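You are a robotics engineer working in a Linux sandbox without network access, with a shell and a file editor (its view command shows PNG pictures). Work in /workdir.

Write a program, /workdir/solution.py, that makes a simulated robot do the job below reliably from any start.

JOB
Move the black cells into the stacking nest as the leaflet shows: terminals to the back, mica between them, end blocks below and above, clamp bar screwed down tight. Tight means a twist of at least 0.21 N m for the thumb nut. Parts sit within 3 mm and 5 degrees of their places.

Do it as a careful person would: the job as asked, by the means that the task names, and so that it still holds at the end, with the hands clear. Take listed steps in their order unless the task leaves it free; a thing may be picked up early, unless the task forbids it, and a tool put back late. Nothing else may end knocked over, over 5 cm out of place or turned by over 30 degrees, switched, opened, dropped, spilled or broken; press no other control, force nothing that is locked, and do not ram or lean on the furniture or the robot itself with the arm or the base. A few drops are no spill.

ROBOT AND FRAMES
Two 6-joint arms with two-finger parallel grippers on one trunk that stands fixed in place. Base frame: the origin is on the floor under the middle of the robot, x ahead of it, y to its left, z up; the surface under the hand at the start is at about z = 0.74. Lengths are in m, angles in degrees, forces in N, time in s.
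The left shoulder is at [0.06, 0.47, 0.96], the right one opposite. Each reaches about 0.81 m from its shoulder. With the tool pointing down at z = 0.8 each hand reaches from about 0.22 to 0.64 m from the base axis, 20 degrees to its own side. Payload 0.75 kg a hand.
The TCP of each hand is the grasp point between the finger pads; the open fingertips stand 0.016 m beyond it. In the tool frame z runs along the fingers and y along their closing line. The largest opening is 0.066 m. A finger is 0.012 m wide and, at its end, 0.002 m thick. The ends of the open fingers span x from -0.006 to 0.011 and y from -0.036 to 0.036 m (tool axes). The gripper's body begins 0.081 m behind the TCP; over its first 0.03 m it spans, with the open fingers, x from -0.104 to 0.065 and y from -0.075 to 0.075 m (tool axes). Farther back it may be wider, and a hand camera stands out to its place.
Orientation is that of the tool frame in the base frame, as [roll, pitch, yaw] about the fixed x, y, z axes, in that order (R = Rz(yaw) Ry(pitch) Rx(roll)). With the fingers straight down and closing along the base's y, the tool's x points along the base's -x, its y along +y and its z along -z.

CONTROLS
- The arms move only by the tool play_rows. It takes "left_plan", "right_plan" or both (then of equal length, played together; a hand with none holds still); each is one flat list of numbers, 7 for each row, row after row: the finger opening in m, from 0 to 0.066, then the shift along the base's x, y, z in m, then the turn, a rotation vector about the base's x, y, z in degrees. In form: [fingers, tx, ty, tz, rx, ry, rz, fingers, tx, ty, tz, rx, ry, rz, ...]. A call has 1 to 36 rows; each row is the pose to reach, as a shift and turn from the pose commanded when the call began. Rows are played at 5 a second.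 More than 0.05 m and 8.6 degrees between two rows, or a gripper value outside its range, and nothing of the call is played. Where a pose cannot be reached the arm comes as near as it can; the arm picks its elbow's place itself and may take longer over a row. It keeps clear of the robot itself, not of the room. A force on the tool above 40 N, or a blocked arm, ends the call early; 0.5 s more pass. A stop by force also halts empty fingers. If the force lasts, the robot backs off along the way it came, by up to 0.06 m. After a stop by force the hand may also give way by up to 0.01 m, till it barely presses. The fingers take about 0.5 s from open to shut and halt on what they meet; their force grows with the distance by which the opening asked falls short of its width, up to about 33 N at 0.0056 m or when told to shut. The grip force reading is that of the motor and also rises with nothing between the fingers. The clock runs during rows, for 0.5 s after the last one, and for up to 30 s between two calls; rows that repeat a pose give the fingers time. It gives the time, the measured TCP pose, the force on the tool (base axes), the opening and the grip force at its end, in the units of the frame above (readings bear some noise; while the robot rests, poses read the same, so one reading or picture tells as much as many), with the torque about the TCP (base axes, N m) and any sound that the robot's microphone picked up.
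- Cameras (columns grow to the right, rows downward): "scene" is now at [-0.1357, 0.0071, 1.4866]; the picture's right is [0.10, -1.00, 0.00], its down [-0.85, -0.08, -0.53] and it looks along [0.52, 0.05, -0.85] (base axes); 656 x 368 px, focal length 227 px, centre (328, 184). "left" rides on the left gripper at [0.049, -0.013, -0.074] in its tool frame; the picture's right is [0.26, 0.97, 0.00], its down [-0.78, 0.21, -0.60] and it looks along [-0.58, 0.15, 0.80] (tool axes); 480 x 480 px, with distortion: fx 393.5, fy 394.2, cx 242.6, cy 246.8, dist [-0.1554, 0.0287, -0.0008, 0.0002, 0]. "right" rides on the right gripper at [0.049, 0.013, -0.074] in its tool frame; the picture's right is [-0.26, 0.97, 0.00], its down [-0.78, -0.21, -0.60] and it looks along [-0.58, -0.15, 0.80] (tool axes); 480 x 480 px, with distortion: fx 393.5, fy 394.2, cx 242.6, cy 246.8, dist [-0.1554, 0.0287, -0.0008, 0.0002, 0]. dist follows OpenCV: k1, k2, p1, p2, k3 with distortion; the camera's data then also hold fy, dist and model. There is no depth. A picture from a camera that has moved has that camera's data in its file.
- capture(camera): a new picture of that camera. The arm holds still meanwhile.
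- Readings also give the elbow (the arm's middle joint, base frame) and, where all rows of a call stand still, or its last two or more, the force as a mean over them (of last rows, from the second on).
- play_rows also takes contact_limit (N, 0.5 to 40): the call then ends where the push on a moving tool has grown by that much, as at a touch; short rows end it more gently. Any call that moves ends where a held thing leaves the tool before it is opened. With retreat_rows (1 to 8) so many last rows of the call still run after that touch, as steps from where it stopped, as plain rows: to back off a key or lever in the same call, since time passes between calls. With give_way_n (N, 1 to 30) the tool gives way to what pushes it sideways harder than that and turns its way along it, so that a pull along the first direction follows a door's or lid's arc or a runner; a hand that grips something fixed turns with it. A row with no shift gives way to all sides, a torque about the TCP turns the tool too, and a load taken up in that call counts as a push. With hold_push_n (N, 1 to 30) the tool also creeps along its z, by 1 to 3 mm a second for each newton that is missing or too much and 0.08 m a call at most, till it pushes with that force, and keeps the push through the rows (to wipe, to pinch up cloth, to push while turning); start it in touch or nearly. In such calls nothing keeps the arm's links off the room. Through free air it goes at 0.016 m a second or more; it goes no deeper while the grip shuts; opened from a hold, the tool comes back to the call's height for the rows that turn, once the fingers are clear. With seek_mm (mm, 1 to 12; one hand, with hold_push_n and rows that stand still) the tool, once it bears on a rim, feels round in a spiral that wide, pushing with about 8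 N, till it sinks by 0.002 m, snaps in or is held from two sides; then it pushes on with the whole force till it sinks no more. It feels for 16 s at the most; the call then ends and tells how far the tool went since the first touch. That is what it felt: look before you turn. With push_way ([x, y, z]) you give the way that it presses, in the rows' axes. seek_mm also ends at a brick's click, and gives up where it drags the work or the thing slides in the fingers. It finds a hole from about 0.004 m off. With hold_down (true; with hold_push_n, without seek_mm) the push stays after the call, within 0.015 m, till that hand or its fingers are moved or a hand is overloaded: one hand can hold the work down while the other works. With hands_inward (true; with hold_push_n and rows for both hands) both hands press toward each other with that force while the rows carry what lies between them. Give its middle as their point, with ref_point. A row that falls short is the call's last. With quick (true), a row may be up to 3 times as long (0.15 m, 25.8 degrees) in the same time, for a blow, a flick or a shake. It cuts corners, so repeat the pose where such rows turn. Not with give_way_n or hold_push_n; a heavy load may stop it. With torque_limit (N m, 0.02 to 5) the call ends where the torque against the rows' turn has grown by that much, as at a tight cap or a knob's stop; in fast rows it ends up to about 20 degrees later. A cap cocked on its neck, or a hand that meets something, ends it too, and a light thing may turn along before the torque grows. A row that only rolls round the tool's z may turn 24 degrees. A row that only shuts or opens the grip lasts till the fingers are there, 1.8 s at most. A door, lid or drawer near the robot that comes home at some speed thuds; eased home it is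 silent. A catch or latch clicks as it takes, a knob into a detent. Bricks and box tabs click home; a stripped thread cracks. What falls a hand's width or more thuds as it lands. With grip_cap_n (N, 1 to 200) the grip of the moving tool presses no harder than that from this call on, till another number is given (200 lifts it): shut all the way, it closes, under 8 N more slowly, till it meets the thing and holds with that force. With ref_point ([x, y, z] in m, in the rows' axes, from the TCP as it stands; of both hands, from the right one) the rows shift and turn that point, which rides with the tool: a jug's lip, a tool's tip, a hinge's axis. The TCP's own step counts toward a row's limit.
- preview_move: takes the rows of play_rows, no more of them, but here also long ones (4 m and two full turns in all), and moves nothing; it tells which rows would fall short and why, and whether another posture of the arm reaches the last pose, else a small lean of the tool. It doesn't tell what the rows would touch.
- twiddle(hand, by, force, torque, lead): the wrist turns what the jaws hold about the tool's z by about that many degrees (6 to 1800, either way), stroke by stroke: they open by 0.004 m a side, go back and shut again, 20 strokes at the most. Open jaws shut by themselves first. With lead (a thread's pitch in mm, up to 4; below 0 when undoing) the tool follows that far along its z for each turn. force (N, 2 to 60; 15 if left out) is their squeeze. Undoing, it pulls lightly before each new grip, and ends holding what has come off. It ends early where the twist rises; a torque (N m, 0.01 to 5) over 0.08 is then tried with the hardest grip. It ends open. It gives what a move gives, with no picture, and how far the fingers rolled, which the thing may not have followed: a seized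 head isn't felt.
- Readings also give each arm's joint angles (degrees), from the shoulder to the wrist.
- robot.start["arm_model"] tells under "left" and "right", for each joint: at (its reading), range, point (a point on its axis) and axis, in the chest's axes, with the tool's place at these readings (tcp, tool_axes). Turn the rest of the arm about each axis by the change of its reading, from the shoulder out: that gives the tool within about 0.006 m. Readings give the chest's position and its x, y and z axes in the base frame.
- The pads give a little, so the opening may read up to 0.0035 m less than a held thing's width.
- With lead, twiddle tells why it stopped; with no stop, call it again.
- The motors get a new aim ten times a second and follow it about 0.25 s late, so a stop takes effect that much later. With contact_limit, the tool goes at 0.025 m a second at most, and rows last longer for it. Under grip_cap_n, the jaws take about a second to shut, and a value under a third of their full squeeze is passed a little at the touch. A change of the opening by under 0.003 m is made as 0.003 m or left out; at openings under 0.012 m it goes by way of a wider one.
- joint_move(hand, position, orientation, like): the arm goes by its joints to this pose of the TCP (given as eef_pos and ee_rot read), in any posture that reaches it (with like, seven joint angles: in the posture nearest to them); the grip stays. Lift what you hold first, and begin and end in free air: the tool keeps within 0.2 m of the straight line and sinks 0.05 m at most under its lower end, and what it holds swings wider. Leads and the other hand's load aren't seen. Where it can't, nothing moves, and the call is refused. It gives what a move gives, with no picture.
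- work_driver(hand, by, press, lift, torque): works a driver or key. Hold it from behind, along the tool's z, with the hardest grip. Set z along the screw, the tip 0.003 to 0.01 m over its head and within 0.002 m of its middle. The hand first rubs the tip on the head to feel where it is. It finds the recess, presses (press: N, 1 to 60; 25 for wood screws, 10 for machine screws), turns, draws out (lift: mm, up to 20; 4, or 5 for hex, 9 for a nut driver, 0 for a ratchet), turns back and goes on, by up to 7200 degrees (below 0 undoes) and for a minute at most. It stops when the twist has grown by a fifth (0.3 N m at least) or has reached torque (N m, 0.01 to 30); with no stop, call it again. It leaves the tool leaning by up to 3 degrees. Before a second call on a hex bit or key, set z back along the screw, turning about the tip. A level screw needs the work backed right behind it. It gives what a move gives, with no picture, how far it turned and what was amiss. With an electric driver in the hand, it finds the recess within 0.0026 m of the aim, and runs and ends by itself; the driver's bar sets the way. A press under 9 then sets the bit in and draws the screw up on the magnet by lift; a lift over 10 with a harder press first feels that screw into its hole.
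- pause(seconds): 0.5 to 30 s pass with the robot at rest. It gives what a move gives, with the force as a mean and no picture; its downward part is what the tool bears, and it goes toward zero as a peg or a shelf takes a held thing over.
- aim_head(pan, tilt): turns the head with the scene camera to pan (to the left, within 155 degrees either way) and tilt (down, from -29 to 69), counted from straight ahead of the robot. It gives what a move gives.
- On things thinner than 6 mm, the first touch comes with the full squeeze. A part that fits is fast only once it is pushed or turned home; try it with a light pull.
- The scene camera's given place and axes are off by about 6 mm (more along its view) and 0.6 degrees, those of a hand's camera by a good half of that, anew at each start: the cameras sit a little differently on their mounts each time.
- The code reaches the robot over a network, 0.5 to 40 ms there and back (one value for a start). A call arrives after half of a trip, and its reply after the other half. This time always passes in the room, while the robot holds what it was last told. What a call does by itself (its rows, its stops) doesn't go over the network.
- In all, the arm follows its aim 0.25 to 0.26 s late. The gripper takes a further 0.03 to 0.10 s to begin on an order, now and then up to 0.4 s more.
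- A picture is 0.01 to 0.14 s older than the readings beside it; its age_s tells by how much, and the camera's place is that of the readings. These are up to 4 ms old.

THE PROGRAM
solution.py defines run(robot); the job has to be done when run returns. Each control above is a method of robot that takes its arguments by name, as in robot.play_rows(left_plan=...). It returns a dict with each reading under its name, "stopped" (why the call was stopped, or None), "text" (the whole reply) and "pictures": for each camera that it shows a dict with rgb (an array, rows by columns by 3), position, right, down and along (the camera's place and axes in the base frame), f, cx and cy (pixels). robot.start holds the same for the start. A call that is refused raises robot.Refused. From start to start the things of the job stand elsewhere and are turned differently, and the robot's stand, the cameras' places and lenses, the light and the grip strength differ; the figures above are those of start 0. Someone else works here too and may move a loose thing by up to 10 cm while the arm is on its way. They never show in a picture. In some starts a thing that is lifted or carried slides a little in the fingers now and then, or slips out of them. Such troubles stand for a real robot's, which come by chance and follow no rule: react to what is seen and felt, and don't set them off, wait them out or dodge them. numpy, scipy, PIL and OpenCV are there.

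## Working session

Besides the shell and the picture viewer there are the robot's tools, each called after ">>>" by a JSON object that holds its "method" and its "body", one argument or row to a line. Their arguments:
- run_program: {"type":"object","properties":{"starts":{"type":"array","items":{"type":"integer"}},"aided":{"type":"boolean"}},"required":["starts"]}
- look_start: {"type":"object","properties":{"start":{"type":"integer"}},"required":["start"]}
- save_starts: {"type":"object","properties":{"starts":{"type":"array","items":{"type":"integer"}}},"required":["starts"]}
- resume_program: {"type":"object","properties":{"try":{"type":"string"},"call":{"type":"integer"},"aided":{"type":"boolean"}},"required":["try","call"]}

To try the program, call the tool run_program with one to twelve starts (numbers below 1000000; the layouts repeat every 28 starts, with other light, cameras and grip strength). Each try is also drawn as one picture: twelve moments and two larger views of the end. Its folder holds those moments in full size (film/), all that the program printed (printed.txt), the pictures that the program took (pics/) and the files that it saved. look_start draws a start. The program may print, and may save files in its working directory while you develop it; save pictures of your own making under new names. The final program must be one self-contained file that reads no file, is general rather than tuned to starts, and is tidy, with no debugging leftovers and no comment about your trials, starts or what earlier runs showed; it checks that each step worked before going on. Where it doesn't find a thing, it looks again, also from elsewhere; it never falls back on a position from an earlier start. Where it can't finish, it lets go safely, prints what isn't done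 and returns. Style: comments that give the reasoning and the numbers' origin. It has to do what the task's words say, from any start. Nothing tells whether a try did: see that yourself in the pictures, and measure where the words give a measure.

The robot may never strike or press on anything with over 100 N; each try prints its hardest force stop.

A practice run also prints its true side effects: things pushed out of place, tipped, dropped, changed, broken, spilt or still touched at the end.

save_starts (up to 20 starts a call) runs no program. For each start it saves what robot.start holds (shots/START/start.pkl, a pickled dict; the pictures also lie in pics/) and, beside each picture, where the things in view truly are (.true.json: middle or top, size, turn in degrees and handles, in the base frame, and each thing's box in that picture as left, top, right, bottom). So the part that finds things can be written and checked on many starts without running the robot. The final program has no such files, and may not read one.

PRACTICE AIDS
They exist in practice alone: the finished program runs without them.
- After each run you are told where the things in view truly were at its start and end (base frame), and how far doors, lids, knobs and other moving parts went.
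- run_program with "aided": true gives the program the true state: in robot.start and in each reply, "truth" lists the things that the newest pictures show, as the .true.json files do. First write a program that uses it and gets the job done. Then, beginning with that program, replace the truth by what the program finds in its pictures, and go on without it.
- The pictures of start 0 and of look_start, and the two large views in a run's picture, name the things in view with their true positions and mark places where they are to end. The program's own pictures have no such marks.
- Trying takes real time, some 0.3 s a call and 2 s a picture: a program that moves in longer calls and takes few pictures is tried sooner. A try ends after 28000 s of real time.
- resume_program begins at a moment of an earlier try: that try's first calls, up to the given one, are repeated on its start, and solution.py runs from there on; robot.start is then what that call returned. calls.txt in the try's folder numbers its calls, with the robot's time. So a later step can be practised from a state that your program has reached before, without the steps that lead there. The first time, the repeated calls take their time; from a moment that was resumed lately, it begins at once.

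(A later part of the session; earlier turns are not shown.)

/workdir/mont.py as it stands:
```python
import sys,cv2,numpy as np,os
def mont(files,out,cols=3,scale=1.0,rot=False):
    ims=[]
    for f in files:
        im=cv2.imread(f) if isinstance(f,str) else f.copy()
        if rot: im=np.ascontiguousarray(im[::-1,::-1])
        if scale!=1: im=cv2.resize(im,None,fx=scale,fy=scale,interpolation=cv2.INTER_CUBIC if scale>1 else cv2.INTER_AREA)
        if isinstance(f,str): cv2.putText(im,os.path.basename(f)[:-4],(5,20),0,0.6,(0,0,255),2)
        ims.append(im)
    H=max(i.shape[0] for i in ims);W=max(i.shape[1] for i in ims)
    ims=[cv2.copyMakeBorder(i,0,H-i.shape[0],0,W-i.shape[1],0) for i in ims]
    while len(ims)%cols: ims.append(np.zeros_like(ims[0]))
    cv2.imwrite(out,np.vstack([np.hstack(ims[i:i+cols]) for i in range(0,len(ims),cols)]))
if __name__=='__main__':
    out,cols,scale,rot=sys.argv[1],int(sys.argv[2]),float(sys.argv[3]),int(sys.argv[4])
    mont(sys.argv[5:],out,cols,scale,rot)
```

```bash
cd /workdir; for s in 0 3 13 26; do echo "== $s"; grep -n -e Trouble -e CHECKPOINT -e SOUND -e caught -e 'not confirmed' -e 'force on the tool' runs/017_start$s/printed.txt | cut -c1-170 | head -60; done
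```

```text
== 0
75:CHECKPOINT 0 call 20 t=51.8,54.2 cpu=15
88:Trouble: no place to lay the block down
166:CHECKPOINT 0 call 55 t=139.0,146.1 cpu=41
183:Trouble: no place to lay the block down
184:Trouble: the right arm was stopped on its way: stopped in row 5 (right hand): the force on the tool passed its limit at 40 N (the readings are from after the stop); t
263:CHECKPOINT 0 call 96 t=217.7,225.1 cpu=58
279:Trouble: no place to lay the block down
280:Trouble: the right arm was stopped on its way: stopped in row 5 (right hand): the force on the tool passed its limit at 40 N (the readings are from after the stop); t
281:Trouble: the right arm was stopped on its way: stopped in row 7 (right hand): the force on the tool passed its limit at 40 N (the readings are from after the stop); t
365:CHECKPOINT 0 call 134 t=303.0,310.0 cpu=82
380:Trouble: no place to lay the block down
381:Trouble: the right arm was stopped on its way: stopped in row 6 (right hand): the force on the tool passed its limit at 40 N (the readings are from after the stop); t
463:CHECKPOINT 0 call 171 t=388.4,395.5 cpu=108
486:CHECKPOINT 1 call 195 t=388.4,448.7 cpu=125
510:CHECKPOINT 2 call 220 t=496.0,457.8 cpu=134
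535:      lower [ 1.3  0.4 85.5  2.  -0.5  0.2] F[-8.3, -9.7, 2.5] T[0.13, -0.17, -0.19] stopped in row 7 (right hand): the force on the tool passed its limit at 59 N (th
536:    caught [ 1.3  1.1  4.4  0.2 -0.5 -0. ]
542:    caught [ 0.5 -1.1  5.4 -3.7 -0.1 -0.8]
552:    caught [ 0.8 -0.6  4.7 -1.6 -0.1 -0.8]
563:      lower [ 2.1  0.3 83.9  2.1  0.  -0.1] F[-3.4, -5.4, 4.5] T[0.09, -0.13, -0.2] stopped in row 7 (right hand): the force on the tool passed its limit at 53 N (the
564:    caught [ 1.4  0.6  3.1  0.3 -0.2 -0.3]
573:    caught [ -0.7  -4.2  -0.6 -10.6   0.7  -1.1]
610:    caught [ 5.7  2.1 -1.9  1.  -2.4 -1.6]
616:    caught [ 5.1  1.8 -3.   1.3 -2.2 -1.2]
622:    caught [ 4.9  3.5 -6.   2.3 -9.3 -1.2]
624:Trouble: no place to lay the mica down
689:CHECKPOINT 2 call 375 t=715.3,719.2 cpu=165
708:      lower [ 2.4  1.2 72.2 -0.3 -1.2 -0.8] F[-2.6, -3.5, 3.3] T[0.02, -0.14, -0.15] stopped in row 6 (right hand): the force on the tool passed its limit at 40 N (th
709:    caught [-0.5  1.   2.8 -1.6 -0.6 -1.2]
723:      lower [-0.3 -1.2 51.7  0.3 -0.   0.4] F[0.5, 0.7, -2.2] T[0.01, -0.08, -0.03] stopped in row 7 (right hand): the force on the tool passed its limit at 43 N (the
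724:    caught [ 0.6  0.4  0.9  0.9 -0.6 -0.2]
727:Trouble: the mica has slipped out
808:Trouble: not found: mica
883:    not confirmed mica [-21.5, 6.4, 152.5, 0.2, -0.0, 178.4]
896:Trouble: not found: mica
981:Trouble: not found: mica
1064:Trouble: not found: mica
1149:Trouble: not found: mica
1228:Trouble: not found: mica
1311:Trouble: not found: mica
1396:Trouble: not found: mica
1477:Trouble: not found: mica
1560:Trouble: not found: mica
1646:Trouble: not found: mica
1727:Trouble: not found: mica
1809:Trouble: not found: mica
1883:CHECKPOINT 2 call 878 t=2035.6,2026.2 cpu=523
1886:Trouble: a mica isn't where it was
1969:Trouble: not found: mica
== 3
72:CHECKPOINT 0 call 20 t=51.2,60.0 cpu=15
87:CHECKPOINT 0 call 39 t=93.2,63.3 cpu=18
140:    caught [-0.3 -0.9  4.6  0.9 -0.3  0.2]
153:      lower [  0.3  -2.1 117.   -2.1  -0.2   0.2] F[-4.5, 5.0, 2.4] T[-0.17, -0.08, 0.09] stopped in row 7 (left hand): the force on the tool passed its limit at 55 N
154:    caught [ 0.2 -1.8  3.3 -0.2 -0.2  0. ]
164:    caught [ 0.4 -1.1  4.6  1.7 -0.4 -0.1]
175:      lower [  0.3  -1.9 109.9  -2.5  -0.2   0.1] F[-4.9, 6.4, 3.0] T[-0.21, -0.14, 0.13] stopped in row 7 (left hand): the force on the tool passed its limit at 52 N
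176:    caught [ 0.1 -2.   2.1 -0.9 -0.   0. ]
186:      lower [  0.4  -2.1 109.9  -2.2  -0.3  -0.1] F[-5.7, 5.2, 1.2] T[-0.19, -0.04, 0.05] stopped in row 7 (left hand): the force on the tool passed its limit at 53 N
187:    caught [ 0.3 -2.1  2.7 -0.5 -0.  -0.2]
197:    caught [-0.3 -2.   4.6  0.1 -0.2 -0. ]
207:    caught [-0.3 -2.1  4.5 -0.  -0.1 -0.1]
217:    caught [-0.5 -1.7  5.6  0.   0.  -0.2]
227:      lower [  0.5  -2.  109.4  -2.8  -0.9   0.1] F[-4.5, 5.1, 1.9] T[-0.32, 0.02, 0.0] stopped in row 7 (left hand): the force on the tool passed its limit at 49 N (
228:    caught [ 0.3 -2.2  3.1 -0.1 -0.2 -0.1]
239:      lower [ 0.3 -2.  98.1 -2.5 -0.6 -0.4] F[-2.9, 4.8, 1.9] T[-0.17, -0.06, 0.08] stopped in row 7 (left hand): the force on the tool passed its limit at 50 N (the 
240:    caught [ 0.4 -2.1  2.9 -0.6 -0.4 -0.2]
241:Trouble: the block doesn't go into its seat
314:CHECKPOINT 0 call 226 t=338.8,352.1 cpu=59
355:CHECKPOINT 1 call 275 t=434.2,356.8 cpu=76
381:CHECKPOINT 2 call 303 t=480.2,356.8 cpu=85
418:Trouble: no place to lay the mica down
483:CHECKPOINT 2 call 370 t=607.6,620.8 cpu=108
508:    caught [-0.7 -3.5  3.8 -4.   0.5 -0.8]
515:    caught [-1.9 -0.5 14.2  0.9  0.7  0.1]
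521:      lower [ 3.1 -1.3 76.5  1.6 -0.8 -0.1] F[-7.0, -8.9, 3.6] T[0.19, -0.12, -0.28] stopped in row 7 (right hand): the force on the tool passed its limit at 57 N (th
522:    caught [ 1.1 -1.6  2.2 -0.7  0.1 -0.9]
531:    caught [ 1.3 -0.7  7.7  0.7 -0.4  0. ]
536:Trouble: the mica doesn't go into its seat
601:CHECKPOINT 2 call 452 t=730.4,743.9 cpu=131
622:    caught [ 1.2 -1.2  6.7 -1.7 -0.2 -0.5]
634:    caught [ 0.2 -2.3  5.2 -3.1  0.7 -1.2]
643:    caught [ 0.6 -2.2  5.1 -3.3  0.1 -0.9]
654:    caught [ 1.4 -1.2  9.8  0.1 -0.3 -0.2]
664:    caught [ 1.4 -0.9  9.7 -0.  -0.6 -0.2]
674:    caught [ 1.6 -1.   8.9 -1.1 -0.2 -0.2]
708:    caught [ 0.3 -0.7  6.1 -1.5 -0.5 -0.5]
718:      lower [ 2.6  0.3 82.5  2.4 -0.5  0.2] F[-1.1, -4.1, 5.8] T[0.02, -0.19, -0.17] stopped in row 8 (right hand): the force on the tool passed its limit at 52 N (th
719:    caught [ 1.3 -0.3  3.8  0.3 -0.4 -0.3]
727:    caught [ -1.6  -3.2  -1.1 -11.    0.   -0.9]
773:    caught [ 0.3 -0.8  0.  -6.3  0.  -0.9]
784:    caught [-0.9 -2.6  4.7 -6.1  0.8 -0.6]
794:Trouble: the mica didn't get to its seat
859:CHECKPOINT 2 call 701 t=1082.5,1096.2 cpu=182
866:Trouble: stopped while lifting the mica: stopped in row 6 (right hand): the held thing left the tool; the commanded pose is now the measured one
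930:CHECKPOINT 2 call 726 t=1144.2,1157.5 cpu=197
947:    caught [-1.5 -1.6  4.4 -3.8 -0.7 -0.6]
967:CHECKPOINT 3 call 767 t=1144.2,1215.0 cpu=205
997:CHECKPOINT 4 call 800 t=1266.4,1223.6 cpu=212
1029:Trouble: the fingers didn't get down beside the mica
1085:CHECKPOINT 4 call 858 t=1364.7,1378.0 cpu=236
1109:      lower [ 0.6  1.1 16.1  0.4 -0.7  0.8] F[6.9, 4.7, -1.3] T[-0.06, 0.05, 0.1] stopped in row 7 (right hand): the force on the tool passed its limit at 40 N (the 
1110:    caught [-0.1  0.1  3.3 -0.1 -0.1  0.1]
1120:    caught [ 0.6 -0.4 14.2  1.3 -0.5 -0.2]
1128:    caught [-0.8 -2.2  3.5 -5.5 -0.  -0.8]
1142:    caught [-0.7 -0.6  1.  -2.1 -0.6 -0.1]
1155:    caught [-1.1 -2.8  4.2 -4.5 -2.  -0.8]
1162:    caught [ -3.6 -13.8  -0.1  -4.7   0.7  -3.9]
1198:    caught [-0.9 -0.8  3.4 -4.   0.5 -0.5]
1210:    caught [-1.   0.3  4.4 -3.3  0.6 -0.4]
== 13
74:CHECKPOINT 0 call 20 t=52.9,55.6 cpu=16
97:CHECKPOINT 1 call 48 t=102.3,61.0 cpu=21
119:CHECKPOINT 2 call 70 t=144.3,61.0 cpu=30
148:CHECKPOINT 3 call 102 t=196.2,61.0 cpu=37
171:CHECKPOINT 4 call 126 t=236.0,61.0 cpu=43
190:    caught [ 0.4 -0.6  4.8 -3.1  0.3 -0.8]
199:    caught [-1.3 -1.8  3.5 -5.5  0.2 -0.9]
207:    caught [-1.6  0.2 14.2  1.6  0.1  0.4]
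217:    caught [ 1.3  0.3  8.3  0.6 -0.3 -0.2]
227:    caught [ 1.8  0.5  8.6  0.8 -0.6 -0.3]
237:    caught [ 1.1  0.4  9.   0.7 -1.1  0.2]
247:    caught [ 1.   0.5  8.8  1.1 -0.1 -0.3]
257:    caught [ 1.2  0.7  7.9  0.7 -1.  -0.3]
267:    caught [-0.7 -0.1 10.5  0.6 -0.1  0.1]
268:Trouble: the mica doesn't go into its seat
323:CHECKPOINT 4 call 251 t=407.5,415.4 cpu=66
348:    caught [-0.3  0.9  4.1 -1.1 -0.2 -0.7]
349:Trouble: stopped while backing out: stopped in row 8 (right hand): the force on the tool passed its limit at 40 N (the readings are from after the stop); the commande
404:CHECKPOINT 4 call 299 t=506.2,514.2 cpu=83
423:    caught [-1.2 -1.9 -2.2 -9.   1.1 -1.3]
434:    caught [-0.8 -0.   7.4 -0.3 -0.1  0.3]
444:    caught [ 0.8  0.9  4.6  1.  -0.9 -0.4]
475:CHECKPOINT 5 call 380 t=640.6,598.9 cpu=98
492:    caught [-0.8  0.8  0.2  0.6  6.4  0. ]
504:CHECKPOINT 6 call 409 t=688.0,598.9 cpu=109
523:    caught [ -0.2  -2.2 -10.2 -13.    1.6  -1.1]
553:CHECKPOINT 7 call 465 t=785.5,748.2 cpu=123
575:CHECKPOINT 8 call 487 t=821.5,748.2 cpu=132
598:CHECKPOINT 9 call 514 t=829.0,866.2 cpu=139
619:CHECKPOINT 10 call 535 t=907.6,874.5 cpu=147
643:CHECKPOINT 11 call 562 t=914.7,950.4 cpu=154
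668:CHECKPOINT 12 call 589 t=995.7,958.3 cpu=160
698:    caught [ 0.2  1.6  4.4 -2.6 -0.3 -0.1]
703:Trouble: no place to lay the block down
724:CHECKPOINT 12 call 641 t=1085.5,1090.0 cpu=177
758:CHECKPOINT 13 call 683 t=1085.5,1139.5 cpu=188
783:CHECKPOINT 14 call 709 t=1179.6,1146.7 cpu=194
803:CHECKPOINT 15 call 729 t=1206.9,1146.7 cpu=201
832:CHECKPOINT 15 call 808 t=1432.4,1146.7 cpu=205
854:CHECKPOINT 16 call 833 t=1465.1,1146.7 cpu=211
930:Trouble: a nut doesn't get tight
932:CHECKPOINT 16 call 1018 t=1809.2,1146.7 cpu=227
943:CHECKPOINT 16 call 1042 t=1843.7,1146.7 cpu=230
== 26
82:CHECKPOINT 0 call 18 t=48.6,51.4 cpu=16
89:Trouble: stopped while lifting the nut: stopped in row 5 (left hand): the force on the tool passed its limit at 40 N (the readings are from after the stop); the comman
90:Trouble: the left arm was stopped on its way: stopped in row 4 (left hand): the force on the tool passed its limit at 40 N (the readings are from after the stop); the 
91:Trouble: the left arm was stopped on its way: stopped in row 4 (left hand): the force on the tool passed its limit at 47 N (the readings are from after the stop); the 
92:Trouble: the left arm was stopped on its way: stopped in row 4 (left hand): the force on the tool passed its limit at 48 N (the readings are from after the stop); the 
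93:Trouble: the left arm was stopped on its way: stopped in row 4 (left hand): the force on the tool passed its limit at 49 N (the readings are from after the stop); the 
94:Trouble: the left arm was stopped on its way: stopped in row 4 (left hand): the force on the tool passed its limit at 40 N (the readings are from after the stop); the 
95:Trouble: the left arm was stopped on its way: stopped in row 4 (left hand): the force on the tool passed its limit at 40 N (the readings are from after the stop); the 
96:Trouble: the left arm was stopped on its way: stopped in row 4 (left hand): the force on the tool passed its limit at 47 N (the readings are from after the stop); the 
97:Trouble: the left arm was stopped on its way: stopped in row 4 (left hand): the force on the tool passed its limit at 47 N (the readings are from after the stop); the 
98:Trouble: the left arm was stopped on its way: stopped in row 3 (left hand): the force on the tool passed its limit at 61 N (the readings are from after the stop); the 
99:Trouble: the left arm was stopped on its way: stopped in row 3 (left hand): the force on the tool passed its limit at 47 N (the readings are from after the stop); the 
100:Trouble: the left arm was stopped on its way: stopped in row 3 (left hand): the force on the tool passed its limit at 54 N (the readings are from after the stop); the
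101:Trouble: the left arm was stopped on its way: stopped in row 3 (left hand): the force on the tool passed its limit at 48 N (the readings are from after the stop); the
102:Trouble: the left arm was stopped on its way: stopped in row 3 (left hand): the force on the tool passed its limit at 44 N (the readings are from after the stop); the
103:Trouble: the left arm was stopped on its way: stopped in row 3 (left hand): the force on the tool passed its limit at 46 N (the readings are from after the stop); the
104:Trouble: the left arm was stopped on its way: stopped in row 3 (left hand): the force on the tool passed its limit at 44 N (the readings are from after the stop); the
105:Trouble: the left arm was stopped on its way: stopped in row 3 (left hand): the force on the tool passed its limit at 42 N (the readings are from after the stop); the
106:Trouble: the left arm was stopped on its way: stopped in row 4 (left hand): the force on the tool passed its limit at 42 N (the readings are from after the stop); the
189:CHECKPOINT 0 call 96 t=166.5,176.7 cpu=30
196:Trouble: stopped while lifting the nut: stopped in row 5 (left hand): the force on the tool passed its limit at 41 N (the readings are from after the stop); the comma
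197:Trouble: the left arm was stopped on its way: stopped in row 4 (left hand): the force on the tool passed its limit at 47 N (the readings are from after the stop); the
198:Trouble: the left arm was stopped on its way: stopped in row 4 (left hand): the force on the tool passed its limit at 47 N (the readings are from after the stop); the
199:Trouble: the left arm was stopped on its way: stopped in row 3 (left hand): the force on the tool passed its limit at 40 N (the readings are from after the stop); the
200:Trouble: the left arm was stopped on its way: stopped in row 4 (left hand): the force on the tool passed its limit at 47 N (the readings are from after the stop); the
201:Trouble: the left arm was stopped on its way: stopped in row 4 (left hand): the force on the tool passed its limit at 40 N (the readings are from after the stop); the
202:Trouble: the left arm was stopped on its way: stopped in row 4 (left hand): the force on the tool passed its limit at 47 N (the readings are from after the stop); the
203:Trouble: the left arm was stopped on its way: stopped in row 4 (left hand): the force on the tool passed its limit at 40 N (the readings are from after the stop); the
```

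```bash
cd /workdir; sed -n '75,88p;166,184p;463,486p' runs/017_start0/printed.txt | cut -c1-200
```

```text
CHECKPOINT 0 call 20 t=51.8,54.2 cpu=15
  look7 c22 right fix 62/90 d=[ 2.  -1.6  0.6 -0.  -0.4  0.2] | 93/96 d=[ 0.4 -0.9 -0.3  0.6  0.3  0.5]
    take block right lean39.0 tilt0.0 yaw180.0 x0.0 al54.0 d-1.9 off [ 1.   6.  31.6  0.2  0.6  0.4]
  look8 c26 right fix 66/128 d=[-0.5  0.3 -0.2 -0.  -0.1 -0.1] | 111/112 d=[-0.3 -0.3  0.3  0.2 -0.2 -0.1]
    take block right lean39.0 tilt0.0 yaw180.0 x0.0 al54.0 d-2.2 off [ 1.4  2.3 19.6  0.1  0.2  0.1]
    at grip [ 0.4  2.1  1.2 -0.  -0.9 -0.2] touch True F[1.1, 3.5, 10.1] T[-0.15, -0.3, 0.01] 
    opening 0.0517 32.5
  look9 c32 right fix 39/51 d=[ 0.3 -0.1 -0.1  0.  -0.   0.1] | 70/72 d=[ 0.7 -0.7  1.4  0.4 -2.2 -1.3]
    held lean36.6 tilt-1.1 yaw179.2 x0.0 al52.6 d-1.4 at [-147.9, -212.6, 40.6, 2.1, -0.9, 178.0] 0.0517
    to seat [2.3] [0.0, 0.0, 34.4, 0.0, -12.0, 0.0]
  look10 c35 right fix 55/395 d=[-1.9 -1.2 -0.6 -0.4  0.3  0.7] | 73/107 d=[-2.6  3.5  0.5  1.6 -4.  -1.4]
    held lean97.6 tilt-1.1 yaw-178.2 x1.8 al52.4 d-7.8 at [-15.0, 32.4, 207.1, -62.4, -11.9, 0.4] 0.0517
    to seat [inf] [0.0, 0.0, 28.0, 0.0, 0.0, 0.0]
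Trouble: no place to lay the block down
CHECKPOINT 0 call 55 t=139.0,146.1 cpu=41
  look18 c57 right fix 264/299 d=[ 1.6 -1.4 -1.2 -0.3 -0.2  0.4] | 87/89 d=[-1.1  3.4 -1.2 -0.2 -0.1  0.2]
    take block right lean39.0 tilt0.0 yaw180.0 x0.0 al54.0 d-1.5 off [ 0.1  0.2 29.7  3.1  0.5  0.3]
  look19 c61 right fix 282/307 d=[ 0.6 -0.1 -0.5 -0.   0.   0.1] | 100/101 d=[ 0.4  0.2 -0.1  0.1 -0.1 -0. ]
    take block right lean39.0 tilt0.0 yaw180.0 x0.0 al54.0 d-1.5 off [ 0.2  1.1 18.9  0.3  0.   0.1]
    at grip [ 0.1  1.4 -1.  -0.1  0.   0.4] touch True F[-1.6, -2.6, 2.6] T[-0.08, -0.02, 0.02] 
    opening 0.0515 32.7
  look20 c65 right fix 181/187 d=[-0.3  0.5 -0.1  0.   0.2 -0. ] | 100/126 d=[-0.8  0.6  0.8  0.1 -0.4  0.7]
    held lean38.8 tilt0.4 yaw-179.4 x-0.0 al55.3 d-2.4 at [-144.6, -201.2, 45.4, -0.4, 1.0, -2.1] 0.0515
    to seat [2.1] [0.0, 0.0, 32.6, 0.0, -8.0, 0.0]
  look21 c67 right fix 32/33 d=[-1.2 -2.1  0.2 -0.4  0.2  0.4] | 58/78 d=[-0.  -0.1 -0.  -0.   0.1 -0.1]
    held lean38.9 tilt0.4 yaw-179.4 x-0.0 al55.3 d-2.3 at [-6.6, -1.1, 166.9, -1.3, -7.1, 1.0] 0.0515
  look22 c71 right fix 49/60 d=[-0.1 -0.1  0.5  0.  -0.1  0.1] | 26/72 d=[-1.8  3.1 -2.2  2.4  2.2  4.2]
    held lean38.9 tilt0.4 yaw-179.4 x-0.0 al55.3 d-2.3 at [1.9, -0.2, 169.9, 0.1, -8.7, -0.0] 0.0515
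  look23 c75 right fix 37/395 d=[-0.1 -0.1 -0.1 -0.  -0.   0. ] | 86/147 d=[-1.4 -1.7 -0.2 -4.1 -5.9 -0.7]
    held lean78.0 tilt-0.1 yaw175.8 x2.3 al54.6 d-9.4 at [-4.2, 18.5, 196.1, -40.0, -5.5, 3.8] 0.0515
    to seat [inf] [0.0, 0.0, 28.0, 0.0, 0.0, 0.0]
Trouble: no place to lay the block down
Trouble: the right arm was stopped on its way: stopped in row 5 (right hand): the force on the tool passed its limit at 40 N (the readings are from after the stop); the commanded pose is now the measu
CHECKPOINT 0 call 171 t=388.4,395.5 cpu=108
  look55 c173 right fix 76/111 d=[ 1.7  0.4 -0.6  0.1 -0.2  0.1] | 97/97 d=[0.5 1.9 0.1 1.3 0.4 0.4]
    take block right lean36.0 tilt0.0 yaw180.0 x0.0 al48.0 d-1.9 off [ 0.3  3.4 28.7  8.8  0.6  0.3]
  look56 c175 right fix 80/111 d=[ 0.3  0.2  0.1 -0.   0.1  0.1] | 105/105 d=[ 0.1 -0.  -0.1 -0.5 -0.1  0. ]
    take block right lean36.0 tilt0.0 yaw180.0 x0.0 al48.0 d-2.2 off [ 0.9  0.4 19.5  1.1  0.3  0.2]
    at grip [ 0.9  0.3  0.9  0.  -1.  -0.9] touch True F[-5.0, -4.9, 9.7] T[-0.1, -0.15, -0.1] 
    opening 0.0519 32.7
  look57 c179 right fix 25/32 d=[-0.2 -0.4 -0.  -0.   0.1 -0. ] | 95/103 d=[ 1.6 -0.9  1.6  0.2 -3.1 -1.6]
    held lean32.8 tilt-1.1 yaw178.8 x0.0 al47.7 d-1.6 at [-128.2, -210.6, 43.8, 3.0, -1.6, 175.0] 0.0517
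    to seat [2.5] [0.0, 0.0, 36.2, 0.0, -16.0, -0.0]
  look58 c182 right fix 81/82 d=[-1.   0.  -1.5 -0.3  0.4  0.1] | 60/89 d=[ 0.9  0.3  0.6  0.2 -1.1  0.3]
    held lean31.7 tilt-1.1 yaw179.2 x0.1 al48.1 d-1.5 at [-4.5, -2.3, 161.8, -0.0, -14.5, 0.1] 0.0517
  look59 c186 right fix 108/108 d=[-0.4  0.8 -0.6  0.1 -0.1  0.1] | 60/60 d=[ 0.1  0.   0.2  0.  -0.3  0.1]
    held lean31.4 tilt-1.0 yaw179.3 x0.0 al48.0 d-1.6 at [0.4, 0.8, 173.7, 0.7, -16.4, -0.3] 0.0517
      lower [-2.2  2.   2.1  0.1  0.   0.1] F[1.4, 2.5, 1.8] T[-0.13, 0.15, -0.01] 
  look60 c188 right fix 155/165 d=[ 0.3  0.3 -0.8  0.  -0.  -0. ] | 75/105 d=[-0.2  0.2 -0.7  0.1  0.9  0.2]
    held lean32.3 tilt-1.0 yaw179.5 x0.1 al48.3 d-1.5 at [-2.5, 2.5, 152.3, -0.7, -16.2, -0.1] 0.0517
      lower [-0.  -0.1 72.6 -0.9 -1.8  2.7] F[0.7, -0.3, 4.7] T[-0.4, 0.25, 0.82] 
      lower [-0.3  1.3 28.9 -0.5 -1.3  2.2] F[1.5, 0.1, 3.6] T[-0.31, 0.21, 0.71] 
      lower [-0.5  1.5  2.2 -0.6 -1.6  2.3] F[1.2, 0.9, 2.9] T[-0.25, 0.28, 0.74] 
    release [1.5, 1.6, 38.9, -0.6, -17.6, 2.4] F[1.2, 0.9, 2.9] T[-0.25, 0.28, 0.74]  room [8.6] [ 50.5  74.6  31.5  17.   38.  -48.3]
  look61 c194 right fix 301/341 d=[ 0.4 -1.3  0.6 -0.1 -0.2 -0. ] | 23/25 d=[-0.2  0.1 -0.8  0.3  0.2  0.2]
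    rests [-0.2, 0.1, 27.2, 0.3, 0.2, 0.2] 0.77
CHECKPOINT 1 call 195 t=388.4,448.7 cpu=125
```

```bash
cd /workdir; sed -n '510,624p' runs/017_start0/printed.txt | cut -c1-190
```

```text
CHECKPOINT 2 call 220 t=496.0,457.8 cpu=134
  look69 c223 right fix 270/374 d=[ 2.5 -2.4  0.4 -0.3 -0.3  0. ] | 87/87 d=[-0.1 -0.1  0.5  0.  -0.   0.1]
    take mica right lean42.0 tilt0.0 yaw180.0 x0.0 al60.0 d-4.0 off [ 9.1  0.5 36.2  0.1  1.6  0.1]
  look70 c227 right fix 238/345 d=[ 0.2 -0.4 -0.4 -0.1  0.  -0. ] | 112/112 d=[-0.4 -0.  -0.  -0.1 -0.   0. ]
    take mica right lean42.0 tilt0.0 yaw180.0 x0.0 al60.0 d-4.0 off [ 0.4  0.6 19.5  0.2  0.1  0.2]
    at grip [ 1.  -0.2 -0.3 -0.1 -0.1  0.2] touch False F[0.3, 0.6, 0.7] T[-0.07, -0.03, -0.08] 
    opening 0.0513 12.0
  look71 c232 right fix 143/151 d=[-0.1  0.1  0.1  0.  -0.   0. ] | 116/118 d=[-0.2  0.7 -0.1  0.2  0.2  0.9]
    held lean42.0 tilt0.5 yaw-179.3 x-0.0 al59.9 d-4.1 at [-148.5, -381.3, 45.2, -0.6, 0.2, 4.9] 0.0513
    to seat [1.5] [0.0, 0.0, 60.2, 0.0, -8.0, 0.0]
  look72 c234 right fix 36/37 d=[-1.6 -0.4 -1.3 -0.3  0.2  0.2] | 71/83 d=[ 0.4 -0.   1.1 -0.1 -1.2 -0. ]
    held lean40.8 tilt0.5 yaw-179.3 x0.1 al59.4 d-4.2 at [-8.4, 1.3, 155.6, -0.3, -6.7, 0.9] 0.0513
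  look73 c238 right fix 31/31 d=[ 0.2  0.1  0.1 -0.   0.   0.1] | 63/82 d=[ 0.1  0.   0.1  0.  -0.1 -0. ]
    held lean40.7 tilt0.5 yaw-179.3 x0.1 al59.4 d-4.2 at [-5.5, 2.8, 157.4, -0.6, -7.6, 0.9] 0.0515
  look74 c242 right fix 118/121 d=[-0.1  0.1 -0.3 -0.  -0.1 -0. ] | 53/54 d=[-0.1  0.   0.1 -0.1 -0.1  0.1]
    held lean40.6 tilt0.6 yaw-179.3 x0.1 al59.2 d-4.3 at [19.6, -10.9, 166.5, 0.9, -9.2, -2.2] 0.0513
  look75 c244 right fix 63/65 d=[ 0.   0.3  0.6  0.1 -0.1  0.1] | 49/51 d=[-0.2 -0.   0.4 -0.1 -0.1  0.1]
    held lean40.5 tilt0.7 yaw-179.3 x0.1 al58.8 d-4.3 at [1.2, 1.1, 159.9, 0.4, -8.2, 0.1] 0.0513
      lower [ 1.4  1.5  4.2  0.6 -0.2 -0.1] F[1.0, 0.4, 6.6] T[-0.09, 0.02, 0.04] 
      lower [ 1.5  1.7  3.8  0.8 -0.4 -0. ] F[0.8, -0.5, 10.3] T[0.0, -0.12, -0.11] 
      lower [ 1.3  1.5  3.7  0.7 -0.4 -0. ] F[-0.8, -1.1, 8.7] T[0.16, -0.32, -0.19] 
      lower [ 1.3  1.5  3.8  0.7 -0.4 -0. ] F[-0.3, -0.7, 8.2] T[0.14, -0.3, -0.15] 
      lower [ 1.3  1.5  3.8  0.7 -0.4 -0. ] F[0.1, 0.4, 7.8] T[0.1, -0.26, -0.19] 
  look76 c250 right fix 59/65 d=[-0.   0.2  0.2  0.  -0.1  0.1] | 82/98 d=[ 0.3 -0.1 -0.9 -0.2  0.5  0.1]
    held lean41.0 tilt0.9 yaw-179.3 x0.0 al59.6 d-4.3 at [1.3, 1.1, 146.5, 0.2, -8.5, -0.0] 0.0511
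      lower [ 1.3  0.4 85.5  2.  -0.5  0.2] F[-8.3, -9.7, 2.5] T[0.13, -0.17, -0.19] stopped in row 7 (right hand): the force on the tool passed its limit at 59 N (the readings are from afte
    caught [ 1.3  1.1  4.4  0.2 -0.5 -0. ]
  look77 c256 right fix 43/48 d=[ 0.  -0.1 -0.4 -0.   0.1 -0. ] | 47/49 d=[-0.1  0.   0.8 -0.1 -0.6  0.1]
    held lean40.3 tilt1.0 yaw-179.3 x0.0 al59.0 d-4.4 at [-1.2, 1.5, 164.9, 0.5, -8.4, 0.1] 0.0511
      lower [ 1.1 -0.7  1.1  0.3  0.  -0.1] F[-9.0, -10.4, 5.3] T[0.16, -0.24, -0.15] 
  look78 c258 right fix 40/45 d=[ 0.2 -0.1  0.3  0.  -0.1  0. ] | 89/91 d=[-2.   0.1 -3.3 -0.1  4.   0.2]
    held lean44.4 tilt1.2 yaw-179.2 x0.0 al60.0 d-4.0 at [0.5, -1.1, 147.5, -3.7, -8.1, -0.3] 0.0511
    caught [ 0.5 -1.1  5.4 -3.7 -0.1 -0.8]
    to seat [1.2] [0.0, 0.0, 60.6, 0.0, -8.0, 0.0]
  look79 c263 right fix 56/64 d=[ 0.  -0.1 -0.4 -0.1  0.1 -0. ] | 46/48 d=[ 0. -0.  0. -0.  0. -0.]
    held lean44.4 tilt1.2 yaw-179.2 x0.0 al60.0 d-3.9 at [2.4, 2.2, 175.9, 0.5, -9.1, -0.4] 0.0511
  look80 c267 right fix 50/57 d=[ 0.3 -0.   0.3 -0.  -0.1  0. ] | 46/50 d=[-0.2  0.   0.3 -0.  -0.2  0.1]
    held lean44.2 tilt1.3 yaw-179.2 x0.0 al59.7 d-4.0 at [0.7, 0.2, 161.9, 0.4, -8.4, -0.2] 0.0511
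      lower [ 1.5 -0.   3.7  0.9 -0.4 -0.2] F[2.4, 3.7, 2.1] T[-0.15, 0.08, 0.08] 
      lower [ 1.4 -0.2  2.4  0.8 -0.1 -0.3] F[-4.9, -5.2, 2.3] T[0.07, -0.11, -0.09] 
  look81 c270 right fix 44/48 d=[ 0.3 -0.   0.1 -0.  -0.   0. ] | 68/74 d=[-1.2  0.  -2.1 -0.2  2.4  0.2]
    held lean46.6 tilt1.6 yaw-179.2 x0.1 al60.5 d-3.8 at [0.8, -0.6, 146.8, -1.6, -8.1, -0.5] 0.0511
    caught [ 0.8 -0.6  4.7 -1.6 -0.1 -0.8]
    to seat [1.2] [0.0, 0.0, 60.7, 0.0, -8.0, 0.0]
  look82 c275 right fix 38/39 d=[-0.  -0.1 -0.2 -0.1  0.1  0. ] | 52/54 d=[-0.1 -0.1 -0.  -0.1  0.1 -0. ]
    held lean46.8 tilt1.6 yaw-179.2 x0.0 al60.4 d-3.8 at [-1.3, -0.3, 157.0, -0.6, -7.8, -0.1] 0.0511
      lower [ 1.7 -0.2  4.2  0.2 -0.1 -0.2] F[0.7, 0.9, 1.7] T[-0.06, 0.06, 0.08] 
      lower [ 2.  -0.1  3.2  0.3 -0.1 -0.2] F[-2.0, -2.7, 3.3] T[-0.05, 0.0, 0.02] 
      lower [ 2.  -0.1  3.2  0.3 -0.1 -0.2] F[-1.2, -3.6, 3.9] T[-0.07, -0.01, 0.03] 
      lower [ 2.1 -0.1  3.1  0.4 -0.  -0.2] F[-2.6, -3.5, 3.4] T[-0.04, -0.04, 0.03] 
      lower [ 2.1 -0.1  3.1  0.4 -0.  -0.2] F[-1.9, -4.8, 4.0] T[-0.03, -0.05, 0.02] 
  look83 c281 right fix 50/53 d=[ 0.1  0.1 -0.3 -0.   0.  -0. ] | 63/75 d=[-0.2 -0.1  0.  -0.1  0.1  0. ]
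    held lean46.9 tilt1.7 yaw-179.3 x0.0 al60.3 d-3.8 at [1.4, 0.6, 145.2, 0.3, -8.2, -0.3] 0.0511
      lower [ 2.1  0.3 83.9  2.1  0.  -0.1] F[-3.4, -5.4, 4.5] T[0.09, -0.13, -0.2] stopped in row 7 (right hand): the force on the tool passed its limit at 53 N (the readings are from after
    caught [ 1.4  0.6  3.1  0.3 -0.2 -0.3]
  look84 c287 right fix 45/45 d=[-0.2  0.1 -0.  -0.   0.1  0. ] | 45/50 d=[ 1.2 -0.6  3.  -0.6 -3.1 -0.1]
    held lean43.8 tilt2.1 yaw-179.8 x-0.1 al58.7 d-4.1 at [-1.5, -0.1, 156.1, 2.5, -7.1, 0.6] 0.0511
    to seat [0.8] [0.0, 0.0, 59.2, -0.0, -4.0, 0.0]
  look85 c291 right fix 43/46 d=[-0.2 -0.2  0.1 -0.1  0.   0.1] | 48/49 d=[ 0.2  0.1  0.1  0.  -0.1 -0. ]
    held lean43.7 tilt2.0 yaw-179.8 x-0.0 al58.8 d-4.0 at [-0.2, -0.2, 160.5, 0.1, -4.6, 0.5] 0.0511
      lower [  0.5  -4.6 -11.2  -0.7   0.5  -0.2] F[2.3, 1.3, 2.3] T[-0.17, 0.07, 0.16] 
  look86 c293 right fix 23/25 d=[ 0.2 -0.5 -0.2 -0.1  0.1 -0. ] | 88/90 d=[-0.7 -0.1 -1.5 -1.5  1.9  1.9]
    held lean53.5 tilt2.5 yaw179.9 x0.1 al59.7 d-3.5 at [-0.8, -4.2, 139.7, -10.6, -3.3, -0.4] 0.0511
    caught [ -0.7  -4.2  -0.6 -10.6   0.7  -1.1]
    to seat [inf] [0.0, 0.0, 49.5, 0.0, 0.0, 0.0]
    lay mica [-140.0, -195.0, 11.5, -0.0, 0.0, -0.0] [5.7]
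  look87 c296 right fix 89/89 d=[ 1.5 -1.  -2.  -0.5 -0.2 -0.2] | 87/110 d=[-0.8 -0.1 -0.4 -0.2  1.   0. ]
    held lean54.5 tilt2.6 yaw179.8 x0.1 al59.6 d-3.5 at [-133.2, -188.2, 50.5, -0.1, -1.5, -0.8] 0.0513
  look88 c298 right fix 97/99 d=[ 0.4  0.1 -0.3  0.  -0.  -0.1] | 82/97 d=[-1.1 -2.  -1.2 -1.2  1.1 -0.8]
    held lean55.7 tilt2.6 yaw178.4 x-0.4 al60.1 d-3.9 at [-145.8, -197.6, 23.0, -1.6, 0.8, 0.9] 0.0513
  look89 c302 right fix 100/102 d=[ 0.3  0.1 -0.2 -0.  -0.   0. ] | 109/112 d=[ 1.   1.7  1.1  0.9 -1.1  1. ]
    held lean54.5 tilt3.0 yaw179.7 x-0.1 al59.6 d-3.6 at [-138.4, -193.3, 23.5, 1.4, -0.1, -2.4] 0.0513
  look90 c306 right fix 90/92 d=[ 0.4  0.3  0.3  0.  -0.1  0.1] | 109/113 d=[ 0.1  0.3  0.2  0.3 -0.1 -0.1]
    held lean54.4 tilt2.7 yaw179.8 x0.0 al59.5 d-3.5 at [-138.7, -193.3, 25.8, 0.4, -0.8, -0.5] 0.0511
    laid [-143.0, -196.4, 11.6, -0.3, -0.3, 0.9] F[-2.7, -1.8, 4.9] T[0.0, 0.05, 0.07] 
  look91 c310 right fix 207/218 d=[ 0.1 -0.  -0.  -0.   0.   0.1] | 95/95 d=[ 0.  -0.8 -0.  -0.  -0.   0.1]
    rests [-142.9, -197.2, 11.5, -0.0, -0.0, 1.0] 0.95
  look92 c314 right fix 136/185 d=[ 0.3  1.1 -0.9  0.1 -0.2  0. ] | 97/97 d=[ 0.   0.7  0.7  0.   0.1 -0. ]
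    take mica right lean36.0 tilt0.0 yaw0.0 x-0.0 al-54.0 d-4.0 off [ 0.6  1.9 32.7  3.3  0.7  0.9]
  look93 c318 right fix 142/188 d=[ 0.1  0.2  0.2 -0.  -0.1  0. ] | 117/117 d=[ 0.1  0.2  0.1  0.1  0.1 -0.1]
    take mica right lean36.0 tilt0.0 yaw0.0 x0.0 al-54.0 d-4.0 off [ 3.5  4.  19.4  2.1  0.8  0.5]
  look94 c322 right fix 141/189 d=[ 0.   0.2 -0.2  0.1 -0.   0. ] | 119/119 d=[ 0.   0.1  0.1  0.  -0.   0.1]
    take mica right lean36.0 tilt0.0 yaw0.0 x-0.0 al-54.0 d-4.0 off [ 2.   0.8 19.8  0.3  0.6  0.2]
    at grip [ 0.9  1.5  1.1  0.4 -0.3  0. ] touch False F[2.8, 4.3, -2.5] T[-0.1, 0.08, -0.08] 
    opening 0.0513 11.8
  look95 c327 right fix 31/50 d=[-0.1 -0.8  0.3 -0.1  0.  -0. ] | 69/73 d=[-0.3 -0.5 -0.7 -2.2 -1.   1.8]
    held lean34.7 tilt2.9 yaw0.2 x0.5 al-53.7 d-4.0 at [-149.0, -208.2, 51.8, -4.4, -1.4, -0.1] 0.0513
    to seat [1.1] [0.0, 0.0, 64.0, 0.0, 16.0, 180.0]
  look96 c330 right fix 136/143 d=[-1.   1.4 -3.3 -0.2  0.3  0.1] | 71/73 d=[ 0.2  0.1 -1.9  1.1  2.2 -1.1]
    held lean37.0 tilt1.3 yaw0.0 x0.3 al-55.1 d-3.3 at [9.9, -4.5, 151.4, 2.6, 19.3, 179.7] 0.0515
    to seat [1.] [0.0, 0.0, 61.2, 0.0, 12.0, 180.0]
  look97 c334 right fix 103/104 d=[-0.2  0.4  0.6  0.  -0.1  0.3] | 55/57 d=[ 0.1 -0.3  0.7 -0.1 -0.6 -0.5]
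    held lean36.3 tilt1.1 yaw-0.5 x0.1 al-54.8 d-3.3 at [2.2, -1.5, 164.7, -0.6, 12.4, -179.5] 0.0515
  look98 c338 right fix 97/101 d=[-0.3  0.5 -0.2  0.  -0.   0.1] | 55/56 d=[-0.1  0.   0.2  0.  -0.1 -0. ]
    held lean36.2 tilt1.0 yaw-0.5 x0.1 al-54.6 d-3.3 at [1.9, 0.4, 164.0, -0.4, 12.6, -179.9] 0.0515
  look99 c341 right fix 97/99 d=[-0.   0.3 -0.3 -0.  -0.1  0. ] | 63/63 d=[-0.2  0.1  0.2  0.1 -0.  -0. ]
    held lean36.2 tilt0.9 yaw-0.4 x0.1 al-54.3 d-3.2 at [0.3, 1.4, 166.2, -0.1, 12.3, 180.0] 0.0515
      lower [ 7.   1.8 -1.5  1.5 -1.7 -0.7] F[2.2, 4.3, 7.1] T[-0.06, -0.1, 0.12] 
  look100 c343 right fix 107/108 d=[ 0.  -0.  -1.2 -0.1  0.3 -0.2] | 63/71 d=[-0.6  0.2 -1.2  0.9  0.5 -0.1]
    held lean36.7 tilt0.1 yaw0.0 x0.4 al-54.5 d-4.1 at [5.7, 2.0, 142.0, -1.1, 14.3, 178.2] 0.0513
    caught [ 5.7  2.1 -1.9  1.  -2.4 -1.6]
  look101 c346 right fix 92/99 d=[-0.2  0.6  0.9  0.1 -0.2  0.2] | 53/57 d=[ 0.1 -0.1 -0.3  0.2  0.2 -0.2]
    held lean36.9 tilt-0.1 yaw-0.0 x0.4 al-54.8 d-4.1 at [-0.4, 0.9, 164.8, -0.2, 13.0, 180.0] 0.0513
      lower [ 6.1  1.7 -2.7  1.6 -1.7 -0.7] F[-0.2, -1.2, 7.6] T[-0.13, -0.05, 0.14] 
  look102 c348 right fix 105/109 d=[-0.4  0.  -1.3 -0.1  0.1 -0. ] | 60/73 d=[-0.4  0.  -1.5  0.5  0.2  0. ]
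    held lean37.1 tilt-0.5 yaw0.3 x0.8 al-55.5 d-5.3 at [5.1, 1.8, 140.9, -1.4, 14.2, 178.5] 0.0513
    caught [ 5.1  1.8 -3.   1.3 -2.2 -1.2]
  look103 c353 right fix 81/85 d=[-0.3  0.5  0.3  0.  -0.2  0.2] | 48/51 d=[-0.1 -0.   0.3  0.1 -0.6  0.2]
    held lean36.5 tilt-0.5 yaw0.5 x0.9 al-55.2 d-5.7 at [0.2, 1.7, 164.6, -0.9, 12.4, 179.9] 0.0511
      lower [ 6.5  1.7 -4.7  1.5 -1.5 -1. ] F[1.9, 1.4, 7.9] T[-0.14, -0.08, 0.04] 
  look104 c355 right fix 118/120 d=[ 0.2  0.  -1.1  0.   0.2 -0.1] | 73/73 d=[-1.4  0.4  0.5  7.  -0.8 -4.4]
    held lean35.8 tilt-8.2 yaw0.5 x1.1 al-53.6 d-6.8 at [5.0, 3.4, 137.8, -2.5, 21.3, 178.1] 0.0507
    caught [ 4.9  3.5 -6.   2.3 -9.3 -1.2]
    to seat [inf] [0.0, 0.0, 49.5, 0.0, 0.0, 0.0]
Trouble: no place to lay the mica down
```

```bash
cd /workdir; R=runs/017_start0; python3 mont.py tmp/m.png 3 0.9 0 $R/v009.jpg $R/v010.jpg $R/v023.jpg $R/v076.jpg $R/v083.jpg $R/v086.jpg
```

```text
(no output)
```

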